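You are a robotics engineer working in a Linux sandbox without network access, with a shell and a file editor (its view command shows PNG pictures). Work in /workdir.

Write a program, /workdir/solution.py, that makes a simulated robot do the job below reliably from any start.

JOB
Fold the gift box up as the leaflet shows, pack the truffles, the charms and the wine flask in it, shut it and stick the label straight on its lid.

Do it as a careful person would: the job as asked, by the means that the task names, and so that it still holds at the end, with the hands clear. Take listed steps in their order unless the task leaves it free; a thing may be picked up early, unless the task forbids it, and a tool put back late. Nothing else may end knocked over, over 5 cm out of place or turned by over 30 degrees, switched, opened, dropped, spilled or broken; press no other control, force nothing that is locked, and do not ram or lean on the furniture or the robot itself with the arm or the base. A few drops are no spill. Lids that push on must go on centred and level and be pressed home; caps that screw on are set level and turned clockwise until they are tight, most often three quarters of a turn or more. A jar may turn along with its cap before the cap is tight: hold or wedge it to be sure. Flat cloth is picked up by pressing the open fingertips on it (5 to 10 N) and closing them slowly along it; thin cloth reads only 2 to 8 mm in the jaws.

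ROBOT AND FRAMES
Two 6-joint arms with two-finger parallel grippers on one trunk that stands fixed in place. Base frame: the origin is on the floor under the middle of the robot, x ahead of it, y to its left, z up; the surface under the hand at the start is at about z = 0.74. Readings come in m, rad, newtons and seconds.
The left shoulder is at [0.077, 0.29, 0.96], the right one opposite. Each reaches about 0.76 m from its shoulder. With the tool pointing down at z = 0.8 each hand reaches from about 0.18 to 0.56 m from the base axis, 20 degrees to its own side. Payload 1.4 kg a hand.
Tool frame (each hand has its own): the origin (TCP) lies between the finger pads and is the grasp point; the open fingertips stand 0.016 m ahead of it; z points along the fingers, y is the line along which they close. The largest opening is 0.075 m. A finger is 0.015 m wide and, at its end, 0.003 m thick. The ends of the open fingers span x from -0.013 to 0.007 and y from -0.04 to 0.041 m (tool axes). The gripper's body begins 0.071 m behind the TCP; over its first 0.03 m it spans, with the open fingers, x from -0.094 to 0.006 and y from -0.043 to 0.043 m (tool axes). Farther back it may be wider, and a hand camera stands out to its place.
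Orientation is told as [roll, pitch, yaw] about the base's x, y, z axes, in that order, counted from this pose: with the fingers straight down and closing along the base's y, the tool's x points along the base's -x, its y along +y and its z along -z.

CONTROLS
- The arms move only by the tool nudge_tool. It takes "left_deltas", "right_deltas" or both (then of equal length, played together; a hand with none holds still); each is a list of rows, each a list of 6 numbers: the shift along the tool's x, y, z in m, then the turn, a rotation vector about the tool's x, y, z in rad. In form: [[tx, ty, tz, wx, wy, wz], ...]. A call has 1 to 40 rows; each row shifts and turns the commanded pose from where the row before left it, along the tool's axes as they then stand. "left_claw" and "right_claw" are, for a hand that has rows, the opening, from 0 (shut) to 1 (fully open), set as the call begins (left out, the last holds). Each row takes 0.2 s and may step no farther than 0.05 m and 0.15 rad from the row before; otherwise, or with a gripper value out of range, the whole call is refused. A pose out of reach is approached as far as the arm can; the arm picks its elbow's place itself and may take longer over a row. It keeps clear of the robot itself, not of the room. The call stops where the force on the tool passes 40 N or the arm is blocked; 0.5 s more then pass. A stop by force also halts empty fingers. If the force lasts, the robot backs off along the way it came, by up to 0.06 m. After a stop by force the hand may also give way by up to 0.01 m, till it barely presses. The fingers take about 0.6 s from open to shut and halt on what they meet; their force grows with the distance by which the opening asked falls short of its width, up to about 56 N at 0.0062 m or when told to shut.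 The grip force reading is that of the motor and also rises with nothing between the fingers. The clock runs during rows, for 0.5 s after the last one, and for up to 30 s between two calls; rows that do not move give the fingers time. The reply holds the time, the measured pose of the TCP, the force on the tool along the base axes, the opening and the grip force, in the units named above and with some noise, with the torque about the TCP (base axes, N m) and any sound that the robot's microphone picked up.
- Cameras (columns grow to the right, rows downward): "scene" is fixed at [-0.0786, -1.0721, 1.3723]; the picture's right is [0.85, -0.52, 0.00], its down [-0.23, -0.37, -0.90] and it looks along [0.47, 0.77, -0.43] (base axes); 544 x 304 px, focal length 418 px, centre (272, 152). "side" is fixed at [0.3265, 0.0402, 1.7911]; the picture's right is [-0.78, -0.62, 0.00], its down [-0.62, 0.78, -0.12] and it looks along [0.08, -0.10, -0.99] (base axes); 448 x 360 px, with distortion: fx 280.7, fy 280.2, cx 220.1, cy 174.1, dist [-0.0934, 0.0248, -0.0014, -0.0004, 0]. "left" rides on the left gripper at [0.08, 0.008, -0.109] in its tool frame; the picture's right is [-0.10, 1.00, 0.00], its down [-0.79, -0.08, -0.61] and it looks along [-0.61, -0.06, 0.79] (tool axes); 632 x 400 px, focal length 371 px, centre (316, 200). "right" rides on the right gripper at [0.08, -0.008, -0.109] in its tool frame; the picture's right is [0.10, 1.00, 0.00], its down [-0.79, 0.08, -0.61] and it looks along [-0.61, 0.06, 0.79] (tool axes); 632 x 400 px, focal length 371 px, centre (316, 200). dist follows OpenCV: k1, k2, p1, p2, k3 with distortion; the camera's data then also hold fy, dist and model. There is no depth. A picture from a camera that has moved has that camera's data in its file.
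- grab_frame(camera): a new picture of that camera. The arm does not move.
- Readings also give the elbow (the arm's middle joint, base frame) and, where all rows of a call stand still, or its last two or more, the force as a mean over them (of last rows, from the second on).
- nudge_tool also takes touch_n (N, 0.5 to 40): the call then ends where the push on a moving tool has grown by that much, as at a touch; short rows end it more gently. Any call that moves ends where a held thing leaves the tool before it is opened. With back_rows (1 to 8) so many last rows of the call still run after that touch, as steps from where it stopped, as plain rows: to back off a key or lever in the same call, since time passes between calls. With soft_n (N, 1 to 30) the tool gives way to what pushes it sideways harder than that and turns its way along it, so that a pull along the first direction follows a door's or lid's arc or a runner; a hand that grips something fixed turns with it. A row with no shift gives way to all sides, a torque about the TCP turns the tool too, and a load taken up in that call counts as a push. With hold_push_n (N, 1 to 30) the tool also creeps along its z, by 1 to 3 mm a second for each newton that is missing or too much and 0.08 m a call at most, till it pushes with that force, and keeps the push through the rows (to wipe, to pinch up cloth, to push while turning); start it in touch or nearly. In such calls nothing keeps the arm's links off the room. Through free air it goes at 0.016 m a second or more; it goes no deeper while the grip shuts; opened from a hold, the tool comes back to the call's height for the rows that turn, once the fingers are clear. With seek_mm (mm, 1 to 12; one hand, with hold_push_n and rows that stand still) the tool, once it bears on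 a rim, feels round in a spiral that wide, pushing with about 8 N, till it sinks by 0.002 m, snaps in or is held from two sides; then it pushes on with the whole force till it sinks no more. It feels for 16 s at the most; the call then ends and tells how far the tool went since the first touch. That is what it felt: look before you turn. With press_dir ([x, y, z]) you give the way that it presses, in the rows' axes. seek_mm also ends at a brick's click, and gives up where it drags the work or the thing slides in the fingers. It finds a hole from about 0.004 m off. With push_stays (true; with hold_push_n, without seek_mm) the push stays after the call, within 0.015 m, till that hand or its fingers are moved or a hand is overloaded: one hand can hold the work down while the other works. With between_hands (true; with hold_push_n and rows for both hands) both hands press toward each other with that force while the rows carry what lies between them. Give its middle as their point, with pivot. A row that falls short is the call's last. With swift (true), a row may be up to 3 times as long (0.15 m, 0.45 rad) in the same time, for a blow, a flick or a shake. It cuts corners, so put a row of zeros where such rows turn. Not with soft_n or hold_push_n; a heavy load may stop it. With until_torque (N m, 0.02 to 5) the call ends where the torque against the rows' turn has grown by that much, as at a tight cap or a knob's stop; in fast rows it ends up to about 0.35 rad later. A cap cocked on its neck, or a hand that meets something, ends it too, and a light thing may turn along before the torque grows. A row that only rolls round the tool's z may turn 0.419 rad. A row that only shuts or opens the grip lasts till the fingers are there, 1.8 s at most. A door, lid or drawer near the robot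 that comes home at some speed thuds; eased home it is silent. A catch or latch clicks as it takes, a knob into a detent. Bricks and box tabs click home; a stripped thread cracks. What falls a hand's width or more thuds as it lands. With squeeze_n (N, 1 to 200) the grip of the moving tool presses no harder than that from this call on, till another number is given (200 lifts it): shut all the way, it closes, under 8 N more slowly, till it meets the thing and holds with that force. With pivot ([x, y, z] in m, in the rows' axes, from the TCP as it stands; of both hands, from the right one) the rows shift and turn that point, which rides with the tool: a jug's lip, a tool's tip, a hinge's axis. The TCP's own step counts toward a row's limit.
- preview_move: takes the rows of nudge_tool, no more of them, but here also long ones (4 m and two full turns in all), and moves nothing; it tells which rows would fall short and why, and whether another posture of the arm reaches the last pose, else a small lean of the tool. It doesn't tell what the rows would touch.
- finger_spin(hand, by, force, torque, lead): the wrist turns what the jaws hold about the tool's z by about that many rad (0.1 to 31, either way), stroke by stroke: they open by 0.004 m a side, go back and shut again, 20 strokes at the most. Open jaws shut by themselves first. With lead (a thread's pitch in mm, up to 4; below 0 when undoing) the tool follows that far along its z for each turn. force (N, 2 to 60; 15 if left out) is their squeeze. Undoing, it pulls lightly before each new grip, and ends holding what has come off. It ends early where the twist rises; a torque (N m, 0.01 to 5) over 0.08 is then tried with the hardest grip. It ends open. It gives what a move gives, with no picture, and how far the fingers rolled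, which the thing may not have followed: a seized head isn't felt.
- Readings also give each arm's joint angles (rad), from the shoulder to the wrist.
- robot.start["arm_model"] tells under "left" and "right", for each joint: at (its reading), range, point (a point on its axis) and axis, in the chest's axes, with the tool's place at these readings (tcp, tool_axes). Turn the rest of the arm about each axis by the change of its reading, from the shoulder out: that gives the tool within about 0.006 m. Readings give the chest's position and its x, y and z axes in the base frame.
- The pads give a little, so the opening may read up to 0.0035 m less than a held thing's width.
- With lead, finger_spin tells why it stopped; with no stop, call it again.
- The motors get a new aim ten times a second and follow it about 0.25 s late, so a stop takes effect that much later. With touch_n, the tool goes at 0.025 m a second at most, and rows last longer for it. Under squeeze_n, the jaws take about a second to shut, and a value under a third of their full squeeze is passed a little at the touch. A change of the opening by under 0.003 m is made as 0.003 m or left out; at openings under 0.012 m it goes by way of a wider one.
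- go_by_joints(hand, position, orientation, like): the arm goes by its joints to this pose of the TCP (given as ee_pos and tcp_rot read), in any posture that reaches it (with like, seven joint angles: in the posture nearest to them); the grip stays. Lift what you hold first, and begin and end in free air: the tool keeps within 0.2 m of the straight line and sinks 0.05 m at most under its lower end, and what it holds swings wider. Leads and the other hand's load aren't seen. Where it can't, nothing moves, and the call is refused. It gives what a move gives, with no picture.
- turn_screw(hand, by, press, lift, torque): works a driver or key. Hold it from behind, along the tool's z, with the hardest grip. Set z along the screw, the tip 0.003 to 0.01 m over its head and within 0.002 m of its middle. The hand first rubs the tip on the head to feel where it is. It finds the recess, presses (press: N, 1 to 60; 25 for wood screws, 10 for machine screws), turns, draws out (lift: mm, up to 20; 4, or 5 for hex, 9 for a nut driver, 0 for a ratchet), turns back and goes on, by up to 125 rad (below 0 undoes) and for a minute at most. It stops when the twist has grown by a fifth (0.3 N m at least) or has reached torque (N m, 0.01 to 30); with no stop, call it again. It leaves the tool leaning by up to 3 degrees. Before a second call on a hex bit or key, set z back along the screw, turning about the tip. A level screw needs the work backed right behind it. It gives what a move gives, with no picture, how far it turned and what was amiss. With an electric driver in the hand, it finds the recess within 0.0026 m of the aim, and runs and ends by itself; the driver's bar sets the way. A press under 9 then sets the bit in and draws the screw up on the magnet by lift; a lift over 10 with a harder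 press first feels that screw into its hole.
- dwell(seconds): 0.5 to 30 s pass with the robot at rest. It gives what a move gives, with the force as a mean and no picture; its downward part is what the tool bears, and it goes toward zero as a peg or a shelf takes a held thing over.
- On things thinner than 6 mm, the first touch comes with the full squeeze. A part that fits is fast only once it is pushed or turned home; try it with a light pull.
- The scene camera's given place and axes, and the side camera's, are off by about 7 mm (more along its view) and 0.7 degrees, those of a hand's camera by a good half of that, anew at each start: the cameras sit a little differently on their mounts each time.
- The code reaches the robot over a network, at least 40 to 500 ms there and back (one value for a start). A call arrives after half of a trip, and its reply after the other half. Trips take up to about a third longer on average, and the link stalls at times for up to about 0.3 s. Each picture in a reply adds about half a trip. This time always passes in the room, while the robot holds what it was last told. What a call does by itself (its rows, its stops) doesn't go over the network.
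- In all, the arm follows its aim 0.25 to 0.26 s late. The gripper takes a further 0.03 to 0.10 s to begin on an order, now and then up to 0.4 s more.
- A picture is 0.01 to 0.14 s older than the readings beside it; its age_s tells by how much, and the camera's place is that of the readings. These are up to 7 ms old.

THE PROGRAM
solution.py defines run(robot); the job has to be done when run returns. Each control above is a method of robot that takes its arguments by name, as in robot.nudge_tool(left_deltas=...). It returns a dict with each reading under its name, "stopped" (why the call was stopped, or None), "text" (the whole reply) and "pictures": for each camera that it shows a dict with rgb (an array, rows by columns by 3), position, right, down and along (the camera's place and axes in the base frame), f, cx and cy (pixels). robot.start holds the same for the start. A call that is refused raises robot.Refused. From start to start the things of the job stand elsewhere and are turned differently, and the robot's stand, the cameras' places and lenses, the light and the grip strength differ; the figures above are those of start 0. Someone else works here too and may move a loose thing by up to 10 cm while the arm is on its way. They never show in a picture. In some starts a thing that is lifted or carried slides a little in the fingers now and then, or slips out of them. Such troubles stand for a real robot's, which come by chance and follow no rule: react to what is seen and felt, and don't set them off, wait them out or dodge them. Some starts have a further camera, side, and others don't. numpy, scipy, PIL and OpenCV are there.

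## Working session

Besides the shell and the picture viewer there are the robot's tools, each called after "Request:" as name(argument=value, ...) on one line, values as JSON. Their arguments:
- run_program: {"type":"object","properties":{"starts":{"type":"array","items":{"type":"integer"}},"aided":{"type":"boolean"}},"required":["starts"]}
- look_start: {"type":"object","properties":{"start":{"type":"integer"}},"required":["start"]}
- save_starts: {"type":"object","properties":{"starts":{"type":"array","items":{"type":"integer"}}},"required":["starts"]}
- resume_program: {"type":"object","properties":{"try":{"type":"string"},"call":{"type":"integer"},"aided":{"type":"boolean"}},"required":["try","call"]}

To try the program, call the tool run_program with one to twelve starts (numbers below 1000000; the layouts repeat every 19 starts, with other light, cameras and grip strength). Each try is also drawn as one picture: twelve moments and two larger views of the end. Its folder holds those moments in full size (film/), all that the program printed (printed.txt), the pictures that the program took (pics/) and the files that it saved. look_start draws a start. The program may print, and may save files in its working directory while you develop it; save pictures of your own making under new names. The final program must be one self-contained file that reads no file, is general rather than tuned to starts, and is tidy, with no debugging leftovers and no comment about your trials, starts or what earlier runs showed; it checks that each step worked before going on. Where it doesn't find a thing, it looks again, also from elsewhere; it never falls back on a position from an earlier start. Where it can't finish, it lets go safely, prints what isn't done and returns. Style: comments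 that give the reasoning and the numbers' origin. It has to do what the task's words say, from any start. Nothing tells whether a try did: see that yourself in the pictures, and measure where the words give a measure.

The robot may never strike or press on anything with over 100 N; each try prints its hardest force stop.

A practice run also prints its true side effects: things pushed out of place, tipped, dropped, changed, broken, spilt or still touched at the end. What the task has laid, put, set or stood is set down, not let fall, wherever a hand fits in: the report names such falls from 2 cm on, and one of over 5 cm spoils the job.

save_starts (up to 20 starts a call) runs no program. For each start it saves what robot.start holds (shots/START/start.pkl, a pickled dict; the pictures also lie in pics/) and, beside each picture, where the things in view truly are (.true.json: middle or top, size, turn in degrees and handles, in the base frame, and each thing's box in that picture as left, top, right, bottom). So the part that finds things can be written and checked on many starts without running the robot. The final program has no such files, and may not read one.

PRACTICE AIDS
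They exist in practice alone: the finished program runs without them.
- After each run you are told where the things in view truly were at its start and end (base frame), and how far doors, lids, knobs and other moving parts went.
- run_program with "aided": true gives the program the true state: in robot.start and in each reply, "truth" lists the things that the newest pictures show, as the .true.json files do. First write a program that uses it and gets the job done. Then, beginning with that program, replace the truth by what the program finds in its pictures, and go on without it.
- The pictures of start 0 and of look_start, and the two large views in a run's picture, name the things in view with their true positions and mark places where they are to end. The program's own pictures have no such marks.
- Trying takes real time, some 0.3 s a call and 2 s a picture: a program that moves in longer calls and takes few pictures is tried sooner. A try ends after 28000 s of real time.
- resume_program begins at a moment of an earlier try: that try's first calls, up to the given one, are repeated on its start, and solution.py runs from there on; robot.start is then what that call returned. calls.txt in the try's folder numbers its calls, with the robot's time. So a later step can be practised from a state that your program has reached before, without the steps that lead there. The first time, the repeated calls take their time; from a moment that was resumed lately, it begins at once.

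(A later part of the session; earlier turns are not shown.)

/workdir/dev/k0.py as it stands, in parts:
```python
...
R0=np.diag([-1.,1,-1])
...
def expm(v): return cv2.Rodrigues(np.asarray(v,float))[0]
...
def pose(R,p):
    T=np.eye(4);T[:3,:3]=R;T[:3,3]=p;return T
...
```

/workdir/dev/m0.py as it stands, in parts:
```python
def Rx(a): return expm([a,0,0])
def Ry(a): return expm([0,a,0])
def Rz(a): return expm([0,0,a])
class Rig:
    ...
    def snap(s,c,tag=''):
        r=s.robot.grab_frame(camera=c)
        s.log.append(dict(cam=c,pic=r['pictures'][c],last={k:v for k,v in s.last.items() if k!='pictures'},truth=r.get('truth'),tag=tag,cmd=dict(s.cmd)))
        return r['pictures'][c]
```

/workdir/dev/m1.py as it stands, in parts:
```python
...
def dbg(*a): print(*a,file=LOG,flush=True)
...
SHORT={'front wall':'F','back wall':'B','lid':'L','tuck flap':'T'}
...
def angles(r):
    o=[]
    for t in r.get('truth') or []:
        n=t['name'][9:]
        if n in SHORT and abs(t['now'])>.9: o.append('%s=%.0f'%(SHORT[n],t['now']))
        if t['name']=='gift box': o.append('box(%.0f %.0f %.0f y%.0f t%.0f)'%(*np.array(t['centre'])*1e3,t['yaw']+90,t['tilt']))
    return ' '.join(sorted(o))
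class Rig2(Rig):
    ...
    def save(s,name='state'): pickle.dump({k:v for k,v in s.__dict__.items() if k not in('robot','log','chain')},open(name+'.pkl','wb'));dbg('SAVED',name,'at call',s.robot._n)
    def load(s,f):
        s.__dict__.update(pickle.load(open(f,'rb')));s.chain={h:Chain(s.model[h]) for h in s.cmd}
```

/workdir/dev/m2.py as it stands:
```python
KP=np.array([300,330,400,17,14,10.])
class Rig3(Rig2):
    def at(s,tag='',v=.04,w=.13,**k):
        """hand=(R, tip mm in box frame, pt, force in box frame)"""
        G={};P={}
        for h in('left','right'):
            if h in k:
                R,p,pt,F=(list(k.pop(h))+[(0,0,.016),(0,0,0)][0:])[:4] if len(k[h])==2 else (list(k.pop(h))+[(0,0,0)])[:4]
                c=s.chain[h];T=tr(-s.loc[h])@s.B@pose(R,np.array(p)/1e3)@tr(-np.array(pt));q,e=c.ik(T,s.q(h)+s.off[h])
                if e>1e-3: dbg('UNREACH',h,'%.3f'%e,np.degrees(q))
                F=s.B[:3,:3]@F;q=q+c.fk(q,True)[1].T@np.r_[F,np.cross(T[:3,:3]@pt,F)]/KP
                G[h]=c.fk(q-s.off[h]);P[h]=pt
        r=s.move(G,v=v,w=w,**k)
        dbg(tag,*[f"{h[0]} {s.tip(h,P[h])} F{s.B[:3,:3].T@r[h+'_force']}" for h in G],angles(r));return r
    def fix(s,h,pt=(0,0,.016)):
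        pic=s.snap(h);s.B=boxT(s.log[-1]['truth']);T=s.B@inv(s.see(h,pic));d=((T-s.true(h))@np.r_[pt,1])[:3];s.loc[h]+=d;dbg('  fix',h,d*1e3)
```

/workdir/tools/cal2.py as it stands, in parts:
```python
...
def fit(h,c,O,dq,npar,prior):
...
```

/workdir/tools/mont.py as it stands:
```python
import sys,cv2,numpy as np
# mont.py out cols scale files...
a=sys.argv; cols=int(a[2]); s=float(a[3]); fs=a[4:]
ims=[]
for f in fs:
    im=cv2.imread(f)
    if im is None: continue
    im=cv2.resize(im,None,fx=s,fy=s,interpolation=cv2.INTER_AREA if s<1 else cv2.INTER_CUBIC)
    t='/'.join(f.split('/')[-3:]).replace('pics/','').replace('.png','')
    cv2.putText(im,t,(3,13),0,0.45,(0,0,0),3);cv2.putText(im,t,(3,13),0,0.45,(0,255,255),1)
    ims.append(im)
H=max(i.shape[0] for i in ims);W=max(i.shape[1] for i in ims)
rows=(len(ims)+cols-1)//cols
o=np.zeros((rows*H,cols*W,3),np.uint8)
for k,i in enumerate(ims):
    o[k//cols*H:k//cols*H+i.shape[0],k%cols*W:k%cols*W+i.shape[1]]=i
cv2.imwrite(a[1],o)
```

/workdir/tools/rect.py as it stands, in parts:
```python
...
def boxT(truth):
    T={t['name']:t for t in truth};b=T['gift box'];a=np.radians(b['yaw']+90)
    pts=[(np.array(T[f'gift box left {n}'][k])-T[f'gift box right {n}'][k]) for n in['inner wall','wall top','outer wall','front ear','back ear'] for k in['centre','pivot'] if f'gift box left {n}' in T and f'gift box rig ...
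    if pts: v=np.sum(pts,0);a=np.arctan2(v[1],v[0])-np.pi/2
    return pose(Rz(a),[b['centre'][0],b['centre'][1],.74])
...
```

```bash
cd /workdir; ls runs/013_start7/pics | grep png; head -12 runs/012_start7/dbg.txt; python3 tools/mont.py v/a.png 2 1 runs/013_start7/pics/*_right.png runs/013_start7/pics/*_left.png; python3 -c "
import pickle,numpy as np
L=pickle.load(open('/workdir/v/cal.pkl','rb'))
for s in L:
  for h in L[s]['X']: print(s,h,(L[s]['X'][h][:3,3]-[o for o in L[s]['O'] if o['h']==h][0]['Xg'][:3,3])*1e3)"
```

```text
028_right.png
032_left.png
040_left.png
051_left.png
  see 57 0.33
  see 125 0.24
  see 137 0.30
  see 117 0.45
left offs [-0.8  1.1 -0.1  0.3 -0.8  1.0] [ 2.5  1.1 -2.2 -1.0  1.2  1.2 -2.4 -3.4 -1.9  1.5 -0.5  2.3]
  see 52 0.30
  see 116 0.29
  see 124 0.34
  see 97 0.34
right offs [ 1.7  1.8 -3.6  3.4  1.5  3.1] [ -2.4 -27.3  26.4  -7.0   7.9  -7.8   0.6  12.5 -10.5  -6.4   3.9  -6.3]
SAVED state at call 20
 l [ -1.0  49.2 129.4] F[-2.9  2.0 -0.2] box(383 24 741 y20 t0)
2 left [-2.17063526 -1.52852969  0.39942642]
2 right [-3.65825772  2.92145197  7.49728158]
7 left [ 1.01024302  1.99203948 -2.12976846]
7 right [-2.2910634  -4.30825911  4.00218924]
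13 left [ 2.71611927  2.33301296 -1.75844547]
13 right [ 6.55645566 -0.38815362 -2.0299985 ]
```

View /workdir/v/a.png

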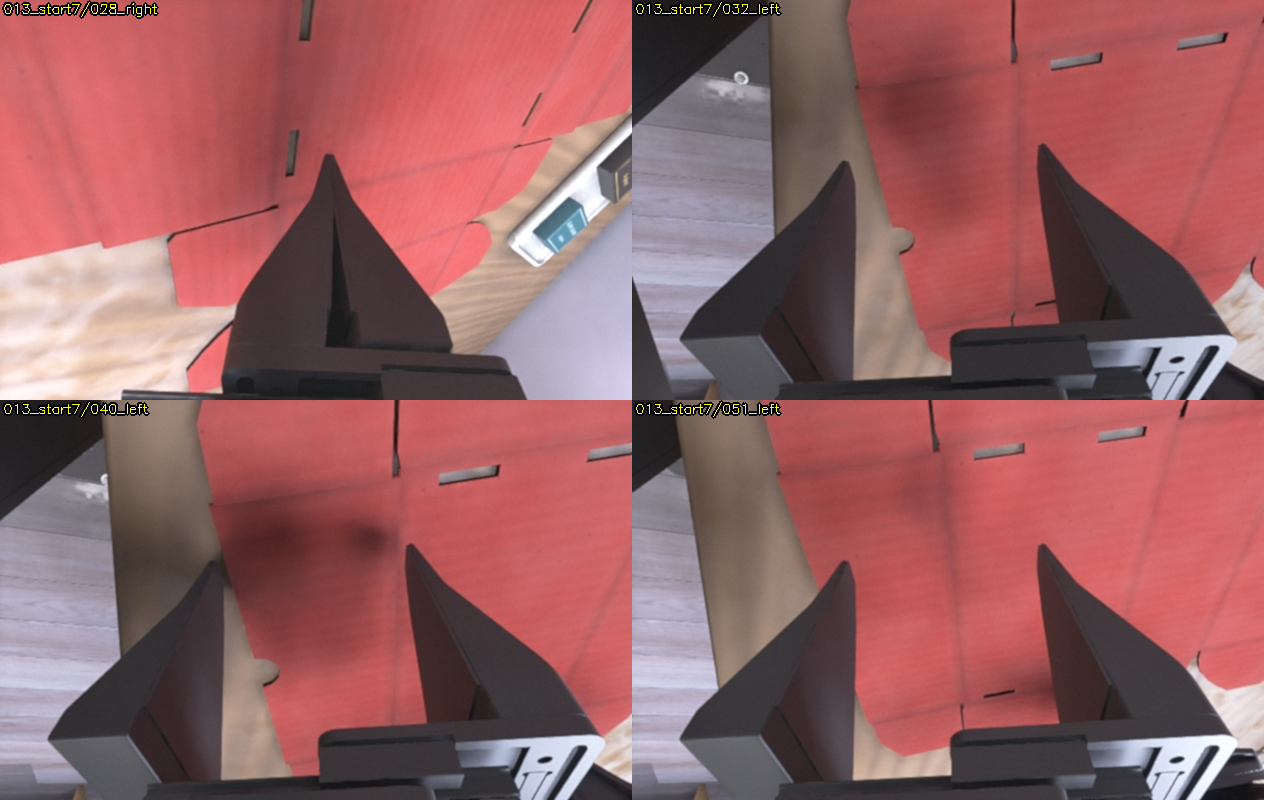

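```bash
cd /workdir; cat > tools/mkstate.py <<'EOF'
from cal2 import *
for s0 in (7,2,13):
  st=pickle.load(open(f'runs/012_start{s0}/state.pkl','rb'))
  for s,h,c,O in S:
    if s==s0:
        x,r,t=fit(h,c,O,lambda o,x:0,0,1);st['off'][h]=x[:6];st['X'][h]=pose(expm(x[9:12])@O[0]['Xg'][:3,:3],O[0]['Xg'][:3,3]+x[6:9]);print(s,h,x[6:9]*1e3,(st['X'][h]-L[s]['X'][h])[:3,3]*1e3)
  pickle.dump(st,open(f'v/state{s0}.pkl','wb'))
EOF
python3 tools/mkstate.py
cat > dev/e8.py <<'EOF'
def run(robot):
    g=Rig3(robot);g.load('/workdir/v/state7.pkl');T=(0,0,.016)
    RR=Rx(.4)@R0
    g.at(right=(RR,[20,-70,100]),right_claw=0);g.at(right=(RR,[20,-70,25]),still=2);g.fix('right')
    pt=(0,-.0375,.016);Y=60;R=Ry(-np.radians(10))@Rz(-np.pi/2)@R0
    g.at(left=(R,[-133,Y,120],pt),left_claw=1);g.at(left=(R,[-133,Y,25],pt),still=2);g.fix('left',pt)
    g.at('R',right=(RR,[20,-70,3]),v=.01,still=2)
    g.at('R',right=(RR,[20,-70,1],T,(0,0,-8)),v=.004)
    r=g.at('R',right=(RR,[20,-70,1],T,(0,0,-20)),v=.004,still=2);g.B=boxT(r['truth'])
    for tilt,N,v in((10,4,.004),(10,8,.004),(10,8,.001),(0,8,.004),(20,8,.004),(30,8,.004),(20,4,.004)):
        R=Ry(-np.radians(tilt))@Rz(-np.pi/2)@R0;dbg('----',tilt,N,v)
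        g.at(left=(R,[-135,Y,10],pt))
        g.at('dn',left=(R,[-135,Y,0],pt,(0,0,-3)),v=.003,still=2)
        g.at('in',left=(R,[-127,Y,0],pt,(N,0,-1)),v=.004,still=2)
        g.at('up',left=(R,[-127,Y,9],pt,(N,0,0)),v=v,still=2)
        g.at('off',left=(R,[-140,Y,16],pt),v=.01,still=2)
        g.at(left=(R,[-115,Y,20],pt));r=g.at('flat',left=(R,[-115,Y,1],pt,(0,0,-3)),v=.006);g.B=boxT(r['truth']);g.at(left=(R,[-115,Y,12],pt))
EOF
cat dev/k0.py dev/m0.py dev/m1.py dev/m2.py dev/e8.py > solution.py
```

```text
7 left [ 0.59  0.26 -1.77] [-0.42 -1.73  0.36]
7 right [-4.16 -3.83  3.9 ] [-1.87  0.48 -0.11]
2 left [-2.29 -4.47  0.37] [-0.12 -2.94 -0.03]
2 right [-4.26  2.46  5.8 ] [-0.6  -0.46 -1.7 ]
13 left [ 4.74 -0.52 -0.86] [ 2.03 -2.85  0.9 ]
13 right [ 4.58  0.43 -0.64] [-1.98  0.81  1.39]
```

Request:
resume_program(try="012_start7", call=19, aided=true)

```text
start 7: the program ran to its end; ended at 132 s after 65 calls; force stops 0; side effects: gift box is still touched; picture: runs/014_start7/film.png
truly, at the start (base frame, m): gift box middle [0.383, 0.024, 0.741], turned -70.0 degrees; truffles middle [0.388, 0.352, 0.753], turned 74.0 degrees; gift box inside top [0.387, 0.026, 0.743], turned -70.0 degrees; charms middle [0.47, 0.328, 0.753], turned 74.0 degrees; wine flask middle [0.307, 0.376, 0.755], turned 164.0 degrees; label middle [0.395, -0.358, 0.815], turned -105.0 degrees; gift box left inner wall middle [0.313, 0.218, 0.741], turned to 0.0 degrees (shut 90.0, open 0.0); gift box left wall top middle [0.326, 0.182, 0.741], turned to 0.0 degrees (shut 90.0, open 0.0); gift box left outer wall middle [0.339, 0.146, 0.741], turned to -0.0 degrees (shut 90.0, open 0.0); gift box front wall middle [0.297, -0.007, 0.741], turned to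 0.0 degrees (shut 90.0, open 0.0); gift box right front ear middle [0.338, -0.115, 0.741], turned to -0.0 degrees (shut 90.0, open 0.0); gift box left back ear middle [0.429, 0.164, 0.741], turned to 0.0 degrees (shut 90.0, open 0.0); gift box left front ear middle [0.259, 0.101, 0.741], turned to -0.0 degrees (shut 90.0, open 0.0); gift tray middle [0.388, 0.352, 0.746], turned 74.0 degrees; gift box right outer wall middle [0.428, -0.097, 0.741], turned to -0.0 degrees (shut 90.0, open 0.0); gift box left lid wing middle [0.517, 0.189, 0.741], turned to 0.0 degrees (shut 90.0, open 0.0)
truly, at the end (base frame, m): gift box middle [0.4, 0.032, 0.741], turned -80.0 degrees; truffles middle [0.392, 0.358, 0.753], turned 76.0 degrees; gift box inside top [0.404, 0.032, 0.743], turned -80.0 degrees; charms middle [0.474, 0.337, 0.753], turned 76.0 degrees; wine flask middle [0.31, 0.379, 0.755], turned 166.0 degrees; label middle [0.395, -0.358, 0.815], turned -105.0 degrees; gift box right outer wall middle [0.423, -0.095, 0.742], turned to 0.0 degrees (shut 90.0, open 0.0); gift box left front ear middle [0.291, 0.129, 0.742], turned to 0.0 degrees (shut 90.0, open 0.0); gift box front wall middle [0.31, 0.016, 0.742], turned to 0.0 degrees (shut 90.0, open 0.0); gift box right back ear middle [0.509, -0.066, 0.742], turned to 0.0 degrees (shut 90.0, open 0.0); gift box right wall top middle [0.429, -0.134, 0.742], turned to -0.0 degrees (shut 90.0, open 0.0); gift box back wall middle [0.491, 0.048, 0.741], turned to 0.0 degrees (shut 90.0, open 0.0); gift box left outer wall middle [0.378, 0.159, 0.742], turned to 0.2 degrees (shut 90.0, open 0.0); gift box right front ear middle [0.331, -0.097, 0.742], turned to 0.0 degrees (shut 90.0, open 0.0); gift box right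 inner wall middle [0.436, -0.171, 0.742], turned to -0.0 degrees (shut 90.0, open 0.0); gift box left wall top middle [0.372, 0.197, 0.742], turned to 0.3 degrees (shut 90.0, open 0.0)
truly, parts that move: gift box left inner wall turns from 90 (shut) to 0 (open) degrees: 0 at the start, 0 to 0 on the way, 0 at the end; gift box left wall top turns from 90 (shut) to 0 (open) degrees: 0 at the start, 0 to 0.3 on the way, 0.3 at the end; gift box left outer wall turns from 90 (shut) to 0 (open) degrees: -0 at the start, -0 to 0.2 on the way, 0.2 at the end; gift box front wall turns from 90 (shut) to 0 (open) degrees: 0 at the start, 0 to 4.7 on the way, 0 at the end; gift box right front ear turns from 90 (shut) to 0 (open) degrees: -0 at the start, -0 to -0 on the way, 0 at the end; gift box left back ear turns from 90 (shut) to 0 (open) degrees: 0 at the start, 0 to 0 on the way, 0 at the end; gift box left front ear turns from 90 (shut) to 0 (open) degrees: -0 at the start, -0 to -0 on the way, 0 at the end; gift box right outer wall turns from 90 (shut) to 0 (open) degrees: -0 at the start, -0 to -0 on the way, 0 at the end
```

```bash
cd /workdir; grep -v '^ l\|^flat' $(ls -d runs/* | tail -1)/dbg.txt
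```

```text
 r [ 21.0 -69.5 100.5] F[-5.6  0.0  0.0] box(383 24 741 y20 t0)
 r [ 21.3 -69.4  26.6] F[-2.1  0.3  0.4] box(383 24 741 y20 t0)
  see 107 0.26
  fix right [ 3.5  3.2 -0.4]
  see 63 0.18
  fix left [3.1 3.8 0.2]
R r [ 20.9 -69.6   3.9] F[-0.1  0.1  1.0] box(383 24 741 y20 t0)
R r [ 20.7 -73.1  -2.2] F[0.5 0.9 6.3] box(383 24 741 y20 t0)
R r [ 20.2 -73.9  -3.8] F[-1.3 -0.6 15.9] box(383 24 741 y20 t0)
---- 10 4 0.004
dn l [-135.8   60.5    1.8] F[-1.2  1.3  6.9] box(383 24 741 y20 t0)
in l [-127.5   61.6    1.7] F[-4.1 -0.3  4.6] box(383 24 741 y20 t0)
up l [-124.5   61.8    7.9] F[-3.2  0.3 -2.4] F=4 box(383 24 741 y20 t0)
off l [-139.5   59.9   15.6] F[ 0.5 -0.4 -0.5] box(383 24 741 y20 t0)
---- 10 8 0.004
dn l [-135.9   59.5    1.6] F[-0.7  1.3  8.6] box(383 24 741 y20 t0)
in l [-120.5   63.5    1.9] F[-5.0 -0.9  3.6] box(385 26 741 y19 t0)
up l [-116.6   65.8    7.6] F[-3.1  1.0 -2.6] F=4 box(388 27 741 y17 t0)
off l [-138.8   59.6   15.6] F[-0.5 -0.8 -1.2] box(388 27 741 y17 t0)
---- 10 8 0.001
dn l [-135.6   59.4    1.3] F[-0.1 -1.3  7.7] box(388 27 741 y17 t0)
in l [-120.5   64.1    1.8] F[-5.3  1.4  1.4] box(390 28 741 y16 t0)
up l [-117.8   65.5    8.1] F[-3.8  1.6 -2.3] F=5 box(392 29 741 y15 t0)
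off l [-139.1   59.6   15.4] F[-0.9  1.1  0.9] box(392 29 741 y15 t0)
---- 0 8 0.004
dn l [-133.8   59.3    2.0] F[-2.5  1.2  6.8] box(392 29 741 y15 t0)
in l [-121.8   62.4    1.2] F[-6.7  0.2  2.1] box(394 29 741 y14 t0)
up l [-120.6   62.2    7.1] F[-4.9  1.2 -2.2] F=4 box(394 29 741 y14 t0)
off l [-138.5   60.1   15.4] F[ 1.0 -0.3 -0.8] box(394 29 741 y14 t0)
---- 20 8 0.004
dn l [-136.1   60.2    1.9] F[-0.4 -1.6 11.0] box(394 29 741 y14 t0)
in l [-123.2   62.4    2.6] F[-7.9  1.2  6.9] box(395 30 741 y13 t0)
up l [-121.6   62.6    8.8] F[-3.9  1.9 -2.9] F=4 box(396 30 741 y13 t0)
off l [-138.9   61.0   14.6] F[-0.1 -1.9 -0.9] box(396 30 741 y13 t0)
---- 30 8 0.004
dn l [-135.9   60.2    2.5] F[-3.2  0.8 13.0] box(396 30 741 y13 t0)
in l [-118.5   63.4    3.5] F[-5.3 -0.2  4.2] box(400 32 741 y10 t0)
up l [-108.3   61.7   14.9] F[-0.3 -0.4 -0.2] box(400 32 741 y10 t0)
off l [-138.8   60.8   15.5] F[ 0.3  0.0 -0.5] box(400 32 741 y10 t0)
---- 20 4 0.004
dn l [-134.9   60.4    1.4] F[-1.0 -0.7 11.4] box(400 32 741 y10 t0)
in l [-133.0   61.2    1.8] F[-8.5 -0.8 11.6] box(400 32 741 y10 t0)
up l [-117.3   60.1   10.0] F[ 0.2 -0.5 -0.7] box(400 32 741 y10 t0)
off l [-138.1   60.5   15.2] F[-0.2  1.4 -0.3] box(400 32 741 y10 t0)
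```

```bash
cd /workdir
cat > dev/e8.py <<'EOF'
def run(robot):
    g=Rig3(robot);g.load('/workdir/v/state7.pkl');T=(0,0,.016)
    RR=Rx(.5)@R0
    g.at(right=(RR,[30,-60,100]),right_claw=0);g.at(right=(RR,[30,-60,25]),still=2);g.fix('right')
    pt=(0,-.0375,.016);Y=45;R=Ry(-np.radians(10))@Rz(-np.pi/2)@R0
    g.at(left=(R,[-133,Y,120],pt),left_claw=1);g.at(left=(R,[-133,Y,25],pt),still=2);g.fix('left',pt)
    g.at('R',right=(RR,[30,-60,3]),v=.01,still=2)
    g.at('R',right=(RR,[30,-60,1],T,(0,0,-8)),v=.004)
    r=g.at('R',right=(RR,[30,-60,1],T,(0,0,-20)),v=.004,still=2);g.B=boxT(r['truth'])
    def arc(a,r): a=np.radians(a);return [-56.5-r*np.cos(a),Y,r*np.sin(a)]
    N=4
    g.at(left=(R,[-135,Y,10],pt))
    g.at('dn',left=(R,[-135,Y,1],pt,(0,0,-2)),v=.003,still=2)
    g.at('in',left=(R,[-127,Y,1],pt,(N,0,-1)),v=.004,still=2)
    for a in(7,15,25,35,45):
        b=np.radians(a);g.at(f'a{a}',left=(R,arc(a,71),pt,np.array([np.cos(b),0,-np.sin(b)])*N*(1-a/70)+[np.sin(b),0,np.cos(b)]),v=.004,still=1)
    g.at('a60',left=(R,arc(60,58),pt),v=.004,still=2);g.snap('left')
    for a in(50,40,30,20): g.at(f' rel{a}',left=(R,arc(a,58),pt),v=.004,still=2)
    for a in(40,60,75,90): g.at(f'a{a}',left=(R,arc(a,58),pt),v=.004,still=2)
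    g.snap('left')
    for a in(75,60,45,30): g.at(f' rel{a}',left=(R,arc(a,58),pt),v=.004,still=2)
    g.snap('left');r=robot.dwell(seconds=20);dbg(angles(r));g.save()
EOF
cat dev/k0.py dev/m0.py dev/m1.py dev/m2.py dev/e8.py > solution.py
```

```text
(no output)
```

Request:
resume_program(try="012_start7", call=19, aided=true)

```text
start 7: the program ran to its end; ended at 104 s after 34 calls; force stops 0; side effects: gift box is still touched; picture: runs/015_start7/film.png
truly, at the start (base frame, m): gift box middle [0.383, 0.024, 0.741], turned -70.0 degrees; truffles middle [0.388, 0.352, 0.753], turned 74.0 degrees; gift box inside top [0.387, 0.026, 0.743], turned -70.0 degrees; charms middle [0.47, 0.328, 0.753], turned 74.0 degrees; wine flask middle [0.307, 0.376, 0.755], turned 164.0 degrees; label middle [0.395, -0.358, 0.815], turned -105.0 degrees; gift box left inner wall middle [0.313, 0.218, 0.741], turned to 0.0 degrees (shut 90.0, open 0.0); gift box left wall top middle [0.326, 0.182, 0.741], turned to 0.0 degrees (shut 90.0, open 0.0); gift box left outer wall middle [0.339, 0.146, 0.741], turned to -0.0 degrees (shut 90.0, open 0.0); gift box front wall middle [0.297, -0.007, 0.741], turned to 0.0 degrees (shut 90.0, open 0.0); gift box right front ear middle [0.338, -0.115, 0.741], turned to -0.0 degrees (shut 90.0, open 0.0); gift box left back ear middle [0.429, 0.164, 0.741], turned to 0.0 degrees (shut 90.0, open 0.0); gift box left front ear middle [0.259, 0.101, 0.741], turned to -0.0 degrees (shut 90.0, open 0.0); gift tray middle [0.388, 0.352, 0.746], turned 74.0 degrees; gift box right outer wall middle [0.428, -0.097, 0.741], turned to -0.0 degrees (shut 90.0, open 0.0); gift box left lid wing middle [0.517,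 0.189, 0.741], turned to 0.0 degrees (shut 90.0, open 0.0)
truly, at the end (base frame, m): gift box middle [0.384, 0.025, 0.741], turned -70.0 degrees; truffles middle [0.388, 0.352, 0.753], turned 74.0 degrees; gift box inside top [0.387, 0.026, 0.743], turned -70.0 degrees; charms middle [0.47, 0.328, 0.753], turned 74.0 degrees; wine flask middle [0.307, 0.376, 0.755], turned 164.0 degrees; label middle [0.395, -0.358, 0.815], turned -105.0 degrees; gift box front wall middle [0.297, -0.007, 0.742], turned to 0.8 degrees (shut 90.0, open 0.0); gift box right outer wall middle [0.427, -0.097, 0.741], turned to 0.0 degrees (shut 90.0, open 0.0); gift box right back ear middle [0.508, -0.053, 0.742], turned to 0.0 degrees (shut 90.0, open 0.0); gift box left front ear middle [0.259, 0.102, 0.742], turned to -0.0 degrees (shut 90.0, open 0.0); gift box back wall middle [0.47, 0.056, 0.741], turned to 0.0 degrees (shut 90.0, open 0.0); gift box right wall top middle [0.441, -0.133, 0.742], turned to -0.0 degrees (shut 90.0, open 0.0); gift box left outer wall middle [0.34, 0.146, 0.742], turned to 0.0 degrees (shut 90.0, open 0.0); gift box right front ear middle [0.337, -0.114, 0.742], turned to 0.0 degrees (shut 90.0, open 0.0); gift box right inner wall middle [0.454, -0.169, 0.742], turned to -0.0 degrees (shut 90.0, open 0.0); gift box left wall top middle [0.327, 0.182, 0.742], turned to -0.0 degrees (shut 90.0, open 0.0)
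truly, parts that move: gift box left inner wall turns from 90 (shut) to 0 (open) degrees: 0 at the start, 0 to 0 on the way, 0 at the end; gift box left wall top turns from 90 (shut) to 0 (open) degrees: 0 at the start, 0 to 0 on the way, -0 at the end; gift box left outer wall turns from 90 (shut) to 0 (open) degrees: -0 at the start, -0 to -0 on the way, 0 at the end; gift box front wall turns from 90 (shut) to 0 (open) degrees: 0 at the start, 0 to 3.9 on the way, 0.8 at the end; gift box right front ear turns from 90 (shut) to 0 (open) degrees: -0 at the start, -0 to -0 on the way, 0 at the end; gift box left back ear turns from 90 (shut) to 0 (open) degrees: 0 at the start, 0 to 0 on the way, 0 at the end; gift box left front ear turns from 90 (shut) to 0 (open) degrees: -0 at the start, -0 to -0 on the way, -0 at the end; gift box right outer wall turns from 90 (shut) to 0 (open) degrees: -0 at the start, -0 to -0 on the way, 0 at the end
```

```bash
cd /workdir; grep -v '^ [lr] \|^flat' $(ls -d runs/* | tail -1)/dbg.txt
```

```text
  see 117 0.32
  fix right [1.6 3.3 1.0]
   !! ['left hand out of reach, approached as far as the arm can: row 10 (row 10: the arm would meet the other arm; short by 0.012 m and 0.052 rad)']
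  see 62 0.15
  fix left [ 3.8  4.8 -0.3]
R r [ 31.1 -59.8   3.6] F[-0.2  0.2  0.2] box(383 24 741 y20 t0)
R r [ 30.3 -62.3  -1.9] F[-4.8  0.5  7.3] box(383 24 741 y20 t0)
R r [ 29.8 -63.0  -3.5] F[ 2.2  0.2 18.4] box(383 24 741 y20 t0)
dn l [-135.5   44.7    1.6] F[ 1.1 -1.0  4.0] box(383 24 741 y20 t0)
in l [-123.3   45.4    1.7] F[-3.2  1.3  0.9] box(384 25 741 y20 t0)
a7 l [-123.6   45.3    7.2] F[-2.8 -0.3 -1.8] F=4 box(384 25 741 y20 t0)
a15 l [-115.4   43.6   17.5] F[ 1.4  0.1 -0.8] box(384 25 741 y20 t0)
a25 l [-112.0   43.8   29.0] F[ 0.0  0.1 -0.2] box(384 25 741 y20 t0)
a35 l [-106.6   44.0   39.4] F[-0.3 -0.2 -0.3] box(384 25 741 y20 t0)
a45 l [-100.5   44.3   48.8] F[-0.2 -0.2 -1.4] box(384 25 741 y20 t0)
a60 l [-83.9  44.6  50.4] F[-1.0  0.9  0.3] box(384 25 741 y20 t0)
 rel50 l [-92.9  45.6  45.7] F[ 0.3 -0.4  0.4] box(384 25 741 y20 t0)
 rel40 l [-100.0   44.5   38.0] F[-0.2  0.8  1.4] box(384 25 741 y20 t0)
 rel30 l [-105.9   44.3   29.9] F[ 0.3 -0.1  0.2] box(384 25 741 y20 t0)
 rel20 l [-110.5   44.2   21.2] F[-0.0  0.9  2.4] box(384 25 741 y20 t0)
a40 l [-100.5   45.1   36.4] F[-0.1 -0.7 -0.3] box(384 25 741 y20 t0)
a60 l [-84.5  44.4  49.5] F[-0.7  1.3  0.3] box(384 25 741 y20 t0)
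a75 l [-69.7  44.7  56.2] F[ 0.5  0.8 -0.1] box(384 25 741 y20 t0)
a90 l [-55.1  44.5  58.5] F[-0.4 -0.1 -0.1] box(384 25 741 y20 t0)
 rel75 l [-70.6  45.4  55.8] F[ 0.6 -1.2  0.0] box(384 25 741 y20 t0)
 rel60 l [-84.4  45.1  50.4] F[ 0.9 -1.0  0.0] box(384 25 741 y20 t0)
 rel45 l [-97.2  45.6  42.0] F[ 0.3 -0.0  0.8] box(384 25 741 y20 t0)
 rel30 l [-107.1   45.0   29.6] F[-0.1 -0.1  1.0] box(384 25 741 y20 t0)
box(384 25 741 y20 t0)
SAVED state at call 35
```

```bash
cd /workdir; cat > dev/e8.py <<'EOF'
def run(robot):
    g=Rig3(robot);g.load('/workdir/v/state7.pkl');T=(0,0,.016)
    RR=Rx(.55)@R0;H=[35,-65,1]
    g.at(right=(RR,[35,-65,100]),right_claw=0);g.at(right=(RR,[35,-65,25]),still=2);g.fix('right')
    pt=(0,-.0375,.016);Y=45;R=Ry(-np.radians(10))@Rz(-np.pi/2)@R0
    g.at(left=(R,[-133,Y,120],pt),left_claw=1);g.at(left=(R,[-133,Y,25],pt),still=2);g.fix('left',pt)
    g.at('R',right=(RR,[35,-65,3]),v=.01,still=2)
    g.at('R',right=(RR,H,T,(0,0,-8)),v=.004)
    r=g.at('R',right=(RR,H,T,(0,0,-28)),v=.004,still=2);g.B=boxT(r['truth'])
    def arc(a,r): a=np.radians(a);return [-56.5-r*np.cos(a),Y,r*np.sin(a)]
    N=9
    g.at(left=(R,[-135,Y,10],pt))
    g.at('dn',left=(R,[-135,Y,1],pt,(0,0,-2)),v=.003,still=2)
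    g.at('in',left=(R,[-127,Y,1],pt,(N,0,-2)),right=(RR,H,T,(-4,0,-28)),v=.004,still=2)
    for z in(5,9,13,18,24,30): g.at(f'z{z}',left=(R,[-127,Y,z],pt,(N,0,0)),v=.004,still=2)
    g.at('a60',left=(R,arc(60,52),pt),right=(RR,H,T,(0,0,-20)),v=.004,still=2);g.snap('left')
    for a in(50,40,30,20): g.at(f' rel{a}',left=(R,arc(a,52),pt),v=.004,still=2)
    for a in(40,60,75,90): g.at(f'a{a}',left=(R,arc(a,52),pt),v=.004,still=2)
    g.snap('left')
    for a in(75,60,45,30): g.at(f' rel{a}',left=(R,arc(a,52),pt),v=.004,still=2)
    g.snap('left');r=robot.dwell(seconds=20);dbg(angles(r));g.save()
EOF
cat dev/k0.py dev/m0.py dev/m1.py dev/m2.py dev/e8.py > solution.py
```

```text
(no output)
```

Request:
resume_program(try="012_start7", call=19, aided=true)

```text
start 7: the program ran to its end; ended at 107 s after 35 calls; force stops 0; side effects: gift box is still touched; picture: runs/016_start7/film.png
truly, at the start (base frame, m): gift box middle [0.383, 0.024, 0.741], turned -70.0 degrees; truffles middle [0.388, 0.352, 0.753], turned 74.0 degrees; gift box inside top [0.387, 0.026, 0.743], turned -70.0 degrees; charms middle [0.47, 0.328, 0.753], turned 74.0 degrees; wine flask middle [0.307, 0.376, 0.755], turned 164.0 degrees; label middle [0.395, -0.358, 0.815], turned -105.0 degrees; gift box left inner wall middle [0.313, 0.218, 0.741], turned to 0.0 degrees (shut 90.0, open 0.0); gift box left wall top middle [0.326, 0.182, 0.741], turned to 0.0 degrees (shut 90.0, open 0.0); gift box left outer wall middle [0.339, 0.146, 0.741], turned to -0.0 degrees (shut 90.0, open 0.0); gift box front wall middle [0.297, -0.007, 0.741], turned to 0.0 degrees (shut 90.0, open 0.0); gift box right front ear middle [0.338, -0.115, 0.741], turned to -0.0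 degrees (shut 90.0, open 0.0); gift box left back ear middle [0.429, 0.164, 0.741], turned to 0.0 degrees (shut 90.0, open 0.0); gift box left front ear middle [0.259, 0.101, 0.741], turned to -0.0 degrees (shut 90.0, open 0.0); gift tray middle [0.388, 0.352, 0.746], turned 74.0 degrees; gift box right outer wall middle [0.428, -0.097, 0.741], turned to -0.0 degrees (shut 90.0, open 0.0); gift box left lid wing middle [0.517, 0.189, 0.741], turned to 0.0 degrees (shut 90.0, open 0.0)
truly, at the end (base frame, m): gift box middle [0.386, 0.026, 0.741], turned -72.0 degrees; truffles middle [0.388, 0.352, 0.753], turned 74.0 degrees; gift box inside top [0.389, 0.028, 0.743], turned -72.0 degrees; charms middle [0.47, 0.328, 0.753], turned 74.0 degrees; wine flask middle [0.307, 0.376, 0.755], turned 164.0 degrees; label middle [0.395, -0.358, 0.815], turned -105.0 degrees; gift box front wall middle [0.299, -0.002, 0.742], turned to -0.0 degrees (shut 90.0, open 0.0); gift box right outer wall middle [0.426, -0.096, 0.742], turned to 0.0 degrees (shut 90.0, open 0.0); gift box right back ear middle [0.508, -0.055, 0.742], turned to 0.0 degrees (shut 90.0, open 0.0); gift box left front ear middle [0.264, 0.107, 0.742], turned to -0.0 degrees (shut 90.0, open 0.0); gift box back wall middle [0.473, 0.055, 0.741], turned to 0.0 degrees (shut 90.0, open 0.0); gift box right wall top middle [0.438, -0.133, 0.742], turned to -0.0 degrees (shut 90.0, open 0.0); gift box left outer wall middle [0.345, 0.149, 0.742], turned to 0.1 degrees (shut 90.0, open 0.0); gift box right front ear middle [0.336, -0.111, 0.742], turned to 0.0 degrees (shut 90.0, open 0.0); gift box right inner wall middle [0.45, -0.169, 0.742], turned to -0.0 degrees (shut 90.0, open 0.0); gift box right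 lid wing middle [0.593, -0.02, 0.742], turned to 0.0 degrees (shut 90.0, open 0.0)
truly, parts that move: gift box left inner wall turns from 90 (shut) to 0 (open) degrees: 0 at the start, 0 to 0 on the way, 0 at the end; gift box left wall top turns from 90 (shut) to 0 (open) degrees: 0 at the start, 0 to 0 on the way, 0 at the end; gift box left outer wall turns from 90 (shut) to 0 (open) degrees: -0 at the start, -0 to 0.2 on the way, 0.1 at the end; gift box front wall turns from 90 (shut) to 0 (open) degrees: 0 at the start, 0 to 8.5 on the way, -0 at the end; gift box right front ear turns from 90 (shut) to 0 (open) degrees: -0 at the start, -0 to -0 on the way, 0 at the end; gift box left back ear turns from 90 (shut) to 0 (open) degrees: 0 at the start, 0 to 0 on the way, 0 at the end; gift box left front ear turns from 90 (shut) to 0 (open) degrees: -0 at the start, -0 to -0 on the way, -0 at the end; gift box right outer wall turns from 90 (shut) to 0 (open) degrees: -0 at the start, -0 to -0 on the way, 0 at the end
```

```bash
cd /workdir; grep -v '^ [lr] \|^flat' $(ls -d runs/* | tail -1)/dbg.txt
```

```text
  see 124 0.28
  fix right [1.3 3.1 1.5]
   !! ['left hand out of reach, approached as far as the arm can: row 10 (row 10: the arm would meet the other arm; short by 0.004 m and 0.017 rad)']
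  see 62 0.19
  fix left [ 3.9  4.8 -1.5]
R r [ 36.0 -64.8   4.3] F[0.2 0.2 0.9] box(383 24 741 y20 t0)
R r [ 34.9 -66.7  -0.8] F[4.9 0.6 7.9] box(383 24 741 y20 t0)
R r [ 33.9 -68.7  -4.4] F[-0.9 -0.0 25.0] box(383 24 741 y20 t0)
dn l [-135.0   44.8    0.5] F[-0.1 -2.1  2.1] box(383 24 741 y20 t0)
in l [-119.3   49.3    0.8] F[-5.9  1.2  1.3] r [ 31.3 -67.0  -5.7] F[ 3.4 -0.3 23.8] box(385 26 741 y19 t0)
z5 l [-118.9   49.5    3.5] F[-5.5  0.2 -2.0] F=2 box(385 26 741 y19 t0)
z9 l [-118.3   49.5    8.2] F[-5.8  0.6 -2.2] F=6 box(385 26 741 y18 t0)
z13 l [-117.8   50.2   11.8] F[-4.4  0.2 -3.0] F=8 box(386 26 741 y18 t0)
z18 l [-101.1   44.6   18.1] F[-0.3 -1.3 -1.4] box(386 26 741 y18 t0)
z24 l [-100.5   42.9   23.9] F[-0.9 -0.3 -0.3] box(386 26 741 y18 t0)
z30 l [-101.0   42.9   29.6] F[-0.7 -0.1 -1.1] box(386 26 741 y18 t0)
a60 l [-81.5  44.0  44.0] F[-0.6 -0.2 -0.3] r [ 35.1 -67.9  -3.3] F[ 2.6  0.1 16.5] box(386 26 741 y18 t0)
 rel50 l [-88.4  44.5  40.6] F[ 0.4 -0.5  1.0] box(386 26 741 y18 t0)
 rel40 l [-95.5  44.6  33.7] F[-0.8 -0.5  0.9] box(386 26 741 y18 t0)
 rel30 l [-100.1   44.9   26.0] F[0.7 0.6 0.1] box(386 26 741 y18 t0)
 rel20 l [-103.7   44.2   18.2] F[-1.2  0.4  0.1] box(386 26 741 y18 t0)
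a40 l [-95.5  44.2  32.2] F[-0.2  0.3 -0.7] box(386 26 741 y18 t0)
a60 l [-81.5  44.3  43.9] F[-0.1 -0.3 -0.8] box(386 26 741 y18 t0)
a75 l [-68.4  45.2  48.9] F[-0.8  1.0 -0.5] box(386 26 741 y18 t0)
a90 l [-54.9  44.9  51.5] F[-0.8  2.1 -0.2] box(386 26 741 y18 t0)
 rel75 l [-68.4  45.4  49.5] F[ 0.4 -3.5 -0.7] box(386 26 741 y18 t0)
 rel60 l [-81.4  45.1  44.9] F[-0.7 -1.6 -0.2] box(386 26 741 y18 t0)
 rel45 l [-93.0  45.0  36.3] F[ 0.4 -1.6  0.2] box(386 26 741 y18 t0)
 rel30 l [-100.7   44.1   26.3] F[-0.5 -0.5  1.5] box(386 26 741 y18 t0)
box(386 26 741 y18 t0)
SAVED state at call 36
```

```bash
cd /workdir; cat > dev/e8.py <<'EOF'
def run(robot):
    g=Rig3(robot);g.load('/workdir/v/state7.pkl');T=(0,0,.016)
    RR=Rx(.55)@R0;H=[35,-65,1]
    g.at(right=(RR,[35,-65,100]),right_claw=0);g.at(right=(RR,[35,-65,25]),still=2);g.fix('right')
    pt=(0,-.0375,.016);Y=45;R=Ry(-np.radians(10))@Rz(-np.pi/2)@R0
    g.at(left=(R,[-133,Y+20,120],pt),left_claw=1);g.at(left=(R,[-133,Y,25],pt),still=2);g.fix('left',pt)
    g.at('R',right=(RR,[35,-65,3]),v=.01,still=2)
    g.at('R',right=(RR,H,T,(0,0,-8)),v=.004)
    r=g.at('R',right=(RR,H,T,(0,0,-28)),v=.004,still=2);g.B=boxT(r['truth'])
    def arc(a,r): a=np.radians(a);return [-56.5-r*np.cos(a),Y,r*np.sin(a)]
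    for tilt,N,v,z in((2,6,.008,18),(2,6,.008,26),(2,6,.008,34),(2,6,.008,42)):
        R=Ry(-np.radians(tilt))@Rx(-.08)@Rz(-np.pi/2+.2)@R0;dbg('----',tilt,N,v);pt=(.005,-.0375,.016)
        g.at(left=(R,[-135,Y,10],pt))
        g.at('dn',left=(R,[-135,Y,0],pt,(0,0,-3)),v=.003,still=2)
        g.at('in',left=(R,[-127,Y,0],pt,(N+2,0,-3)),right=(RR,H,T,(-3,0,-28)),v=.004,still=1)
        g.at('up',left=(R,[-127+z*z/142,Y,z],pt,(N,0,0)),v=v)
        r=robot.dwell(seconds=1);dbg(angles(r))
        r=g.at('off',left=(R,[-140,Y,z],pt),right=(RR,H,T,(0,0,-28)),v=.01,still=2);g.B=boxT(r['truth'])
EOF
cat dev/k0.py dev/m0.py dev/m1.py dev/m2.py dev/e8.py > solution.py
```

```text
(no output)
```

Request:
resume_program(try="012_start7", call=19, aided=true)

```text
start 7: the program ran to its end; ended at 89 s after 33 calls; force stops 0; side effects: gift box is still touched; picture: runs/017_start7/film.png
truly, at the start (base frame, m): gift box middle [0.383, 0.024, 0.741], turned -70.0 degrees; truffles middle [0.388, 0.352, 0.753], turned 74.0 degrees; gift box inside top [0.387, 0.026, 0.743], turned -70.0 degrees; charms middle [0.47, 0.328, 0.753], turned 74.0 degrees; wine flask middle [0.307, 0.376, 0.755], turned 164.0 degrees; label middle [0.395, -0.358, 0.815], turned -105.0 degrees; gift box left inner wall middle [0.313, 0.218, 0.741], turned to 0.0 degrees (shut 90.0, open 0.0); gift box left wall top middle [0.326, 0.182, 0.741], turned to 0.0 degrees (shut 90.0, open 0.0); gift box left outer wall middle [0.339, 0.146, 0.741], turned to -0.0 degrees (shut 90.0, open 0.0); gift box front wall middle [0.297, -0.007, 0.741], turned to 0.0 degrees (shut 90.0, open 0.0); gift box right front ear middle [0.338, -0.115, 0.741], turned to -0.0 degrees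 (shut 90.0, open 0.0); gift box left back ear middle [0.429, 0.164, 0.741], turned to 0.0 degrees (shut 90.0, open 0.0); gift box left front ear middle [0.259, 0.101, 0.741], turned to -0.0 degrees (shut 90.0, open 0.0); gift tray middle [0.388, 0.352, 0.746], turned 74.0 degrees; gift box right outer wall middle [0.428, -0.097, 0.741], turned to -0.0 degrees (shut 90.0, open 0.0); gift box left lid wing middle [0.517, 0.189, 0.741], turned to 0.0 degrees (shut 90.0, open 0.0)
truly, at the end (base frame, m): gift box middle [0.39, 0.03, 0.741], turned -75.0 degrees; truffles middle [0.388, 0.352, 0.753], turned 74.0 degrees; gift box inside top [0.394, 0.031, 0.743], turned -75.0 degrees; charms middle [0.47, 0.328, 0.753], turned 74.0 degrees; wine flask middle [0.307, 0.376, 0.755], turned 164.0 degrees; label middle [0.395, -0.358, 0.815], turned -105.0 degrees; gift box right outer wall middle [0.423, -0.094, 0.741], turned to 0.0 degrees (shut 90.0, open 0.0); gift box right back ear middle [0.507, -0.057, 0.742], turned to 0.0 degrees (shut 90.0, open 0.0); gift box front wall middle [0.302, 0.007, 0.742], turned to 0.6 degrees (shut 90.0, open 0.0); gift box left front ear middle [0.273, 0.118, 0.742], turned to 0.0 degrees (shut 90.0, open 0.0); gift box back wall middle [0.479, 0.054, 0.742], turned to 0.0 degrees (shut 90.0, open 0.0); gift box right wall top middle [0.433, -0.132, 0.742], turned to -0.0 degrees (shut 90.0, open 0.0); gift box right front ear middle [0.332, -0.104, 0.742], turned to 0.0 degrees (shut 90.0, open 0.0); gift box right inner wall middle [0.443, -0.169, 0.742], turned to -0.0 degrees (shut 90.0, open 0.0); gift box left outer wall middle [0.357, 0.155, 0.742], turned to 0.2 degrees (shut 90.0, open 0.0); gift box right lid wing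 middle [0.594, -0.027, 0.742], turned to 0.0 degrees (shut 90.0, open 0.0)
truly, parts that move: gift box left inner wall turns from 90 (shut) to 0 (open) degrees: 0 at the start, 0 to 0 on the way, 0 at the end; gift box left wall top turns from 90 (shut) to 0 (open) degrees: 0 at the start, 0 to 0 on the way, 0 at the end; gift box left outer wall turns from 90 (shut) to 0 (open) degrees: -0 at the start, -0 to 0.2 on the way, 0.2 at the end; gift box front wall turns from 90 (shut) to 0 (open) degrees: 0 at the start, 0 to 0.7 on the way, 0.6 at the end; gift box right front ear turns from 90 (shut) to 0 (open) degrees: -0 at the start, -0 to -0 on the way, 0 at the end; gift box left back ear turns from 90 (shut) to 0 (open) degrees: 0 at the start, 0 to 0 on the way, 0 at the end; gift box left front ear turns from 90 (shut) to 0 (open) degrees: -0 at the start, -0 to -0 on the way, 0 at the end; gift box right outer wall turns from 90 (shut) to 0 (open) degrees: -0 at the start, -0 to -0 on the way, 0 at the end
```

```bash
cd /workdir; grep -v '^ [lr] \|^flat' $(ls -d runs/* | tail -1)/dbg.txt | sed 's/ r \[.*\] / /'
```

```text
  see 124 0.28
  fix right [1.3 3.1 1.5]
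  see 61 0.14
  fix left [ 4.2  5.1 -0.2]
R box(383 24 741 y20 t0)
R box(383 24 741 y20 t0)
R box(383 24 741 y20 t0)
---- 2 6 0.008
dn l [-134.5   45.6    0.9] F[-1.7  0.8  3.4] box(383 24 741 y20 t0)
in l [-122.9   48.4    0.2] F[-6.9  0.4  3.5] box(384 25 741 y20 t0)
up l [-108.2   42.1   15.7] F[-1.6  2.1 -1.3] box(385 25 741 y19 t0)
box(385 25 741 y19 t0)
off l [-139.4   45.4   17.0] F[ 0.0 -1.4 -1.2] box(384 25 741 y19 t0)
---- 2 6 0.008
dn l [-134.2   45.4    0.7] F[-1.5  0.4  1.7] box(384 25 741 y19 t0)
in l [-122.6   48.6    0.3] F[-4.4 -2.3  4.5] box(385 26 741 y18 t0)
up l [-104.0   42.5   24.5] F[-0.5 -0.6 -2.2] box(386 27 741 y18 t0)
box(386 27 741 y18 t0)
off l [-138.8   45.7   25.1] F[ 1.0 -1.5 -0.2] box(386 27 741 y18 t0)
---- 2 6 0.008
dn l [-133.5   45.3    0.4] F[-1.0  0.6  4.7] box(386 27 741 y18 t0)
in l [-123.9   47.5    0.0] F[-6.7 -1.6  4.8] box(386 27 741 y18 t0)
up l [-101.3   42.5   31.3] F[-0.3  1.3 -1.2] box(388 28 741 y17 t0)
box(388 28 741 y17 t0)
off l [-139.8   45.6   33.1] F[ 0.0 -1.5 -0.8] box(388 28 741 y17 t0)
---- 2 6 0.008
dn l [-134.4   45.1    0.5] F[-0.4  0.1  4.6] box(388 28 741 y17 t0)
in l [-122.8   48.2   -0.0] F[-8.0  1.9  3.1] box(389 29 741 y16 t0)
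up l [-96.1  42.0  40.0] F[-0.1  1.1 -0.1] box(390 30 741 y15 t0)
box(390 30 741 y15 t0)
off l [-139.5   45.3   41.7] F[ 1.3 -2.2 -1.3] box(390 30 741 y15 t0)
```

```bash
cd /workdir; cat > dev/e8.py <<'EOF'
def ang(r,n):
    for t in r['truth']:
        if SHORT.get(t['name'][9:])==n: return t['now']
    return np.nan
def run(robot):
    g=Rig3(robot);g.load('/workdir/v/state7.pkl');T=(0,0,.016)
    RR=Rx(.55)@R0;H=[35,-65,1]
    g.at(right=(RR,[35,-65,100]),right_claw=0);g.at(right=(RR,[35,-65,25]),still=2);g.fix('right')
    pt=(0,-.0375,.016);Y=45;R=Ry(-np.radians(10))@Rz(-np.pi/2)@R0
    g.at(left=(R,[-133,Y+20,120],pt),left_claw=1);g.at(left=(R,[-133,Y,25],pt),still=2);g.fix('left',pt)
    g.at('R',right=(RR,[35,-65,3]),v=.01,still=2)
    g.at('R',right=(RR,H,T,(0,0,-8)),v=.004)
    r=g.at('R',right=(RR,H,T,(0,0,-28)),v=.004,still=2);g.B=boxT(r['truth'])
    for tilt,N,v in((10,6,.007),(20,6,.003),(20,6,.007),(30,6,.003),(0,6,.003),(-10,6,.003)):
        R=Ry(-np.radians(tilt))@Rz(-np.pi/2)@R0;a0=ang(r,'F')
        g.at(left=(R,[-135,Y,10+max(0,-tilt)],pt))
        if tilt<0: continue
        g.at('dn',left=(R,[-133,Y,1+tilt/20],pt,(0,0,-2)),v=.003,still=2)
        g.at('in',left=(R,[-127,Y,1+tilt/20],pt,(N+2,0,-1)),right=(RR,H,T,(-3,0,-28)),v=.004,still=1);A=[]
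        for z in(7,14,21,28):
            r=g.at('up',left=(R,[-127+z*z/142,Y,z],pt,(N,0,0)),v=v);A.append(ang(r,'F'))
            if A[-1]<1.5: break
        r=g.at('off',left=(R,[-140,Y,z],pt),right=(RR,H,T,(0,0,-28)),v=.01,still=2);g.B=boxT(r['truth']);dbg('== F',tilt,N,v,a0,A,ang(r,'F'))
    pt=(0,.0375,.016)
    for tilt,N,v in((10,4,.004),(20,4,.004),(10,7,.004)):
        R=Rx(-np.radians(tilt))@R0;X=-80
        g.at(left=(R,[X,150,40],pt),still=2);g.fix('left',pt);g.at(left=(R,[X,147,8],pt))
        g.at('dn',left=(R,[X,146,1],pt,(0,0,-2)),v=.003,still=2)
        g.at('in',left=(R,[X,140,1],pt,(0,-N-2,-1)),v=.004,still=1);A=[]
        for z in(7,14,21,28,35,42):
            r=g.at('up',left=(R,[X,90+np.sqrt(2550-z*z),z],pt,(0,-N*(1-z/70),0)),v=v);A.append(ang(r,'lfe'))
            if A[-1]<1.5: break
        r=g.at('off',left=(R,[X,160,z],pt),v=.005,still=2);g.B=boxT(r['truth']);dbg('== ear',tilt,N,v,A,ang(r,'lfe'))
        if ang(r,'lfe')>5: break
    R=Rx(-np.radians(15))@R0;X=0;N=3
    g.at(left=(R,[X,250,90],pt),still=2);g.at(left=(R,[X,250,30],pt),still=2);g.fix('left',pt);g.at(left=(R,[X,247,8],pt))
    g.at('dn',left=(R,[X,246,1],pt,(0,0,-2)),v=.003,still=2)
    g.at('in',left=(R,[X,239.5,1],pt,(0,-N-2,-1)),v=.004,still=1)
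    for z in(10,20,35,50,65,80):
        r=g.at('== side',left=(R,[X,93+np.sqrt(146**2-z*z*1.15),z],pt,(0,-N*(1-z/150),0)),v=.004)
    r=g.at('== off',left=(R,[X,260,z],pt),v=.005,still=2);g.snap('left');g.save()
EOF
cat dev/k0.py dev/m0.py dev/m1.py dev/m2.py dev/e8.py > solution.py
```

```text
(no output)
```

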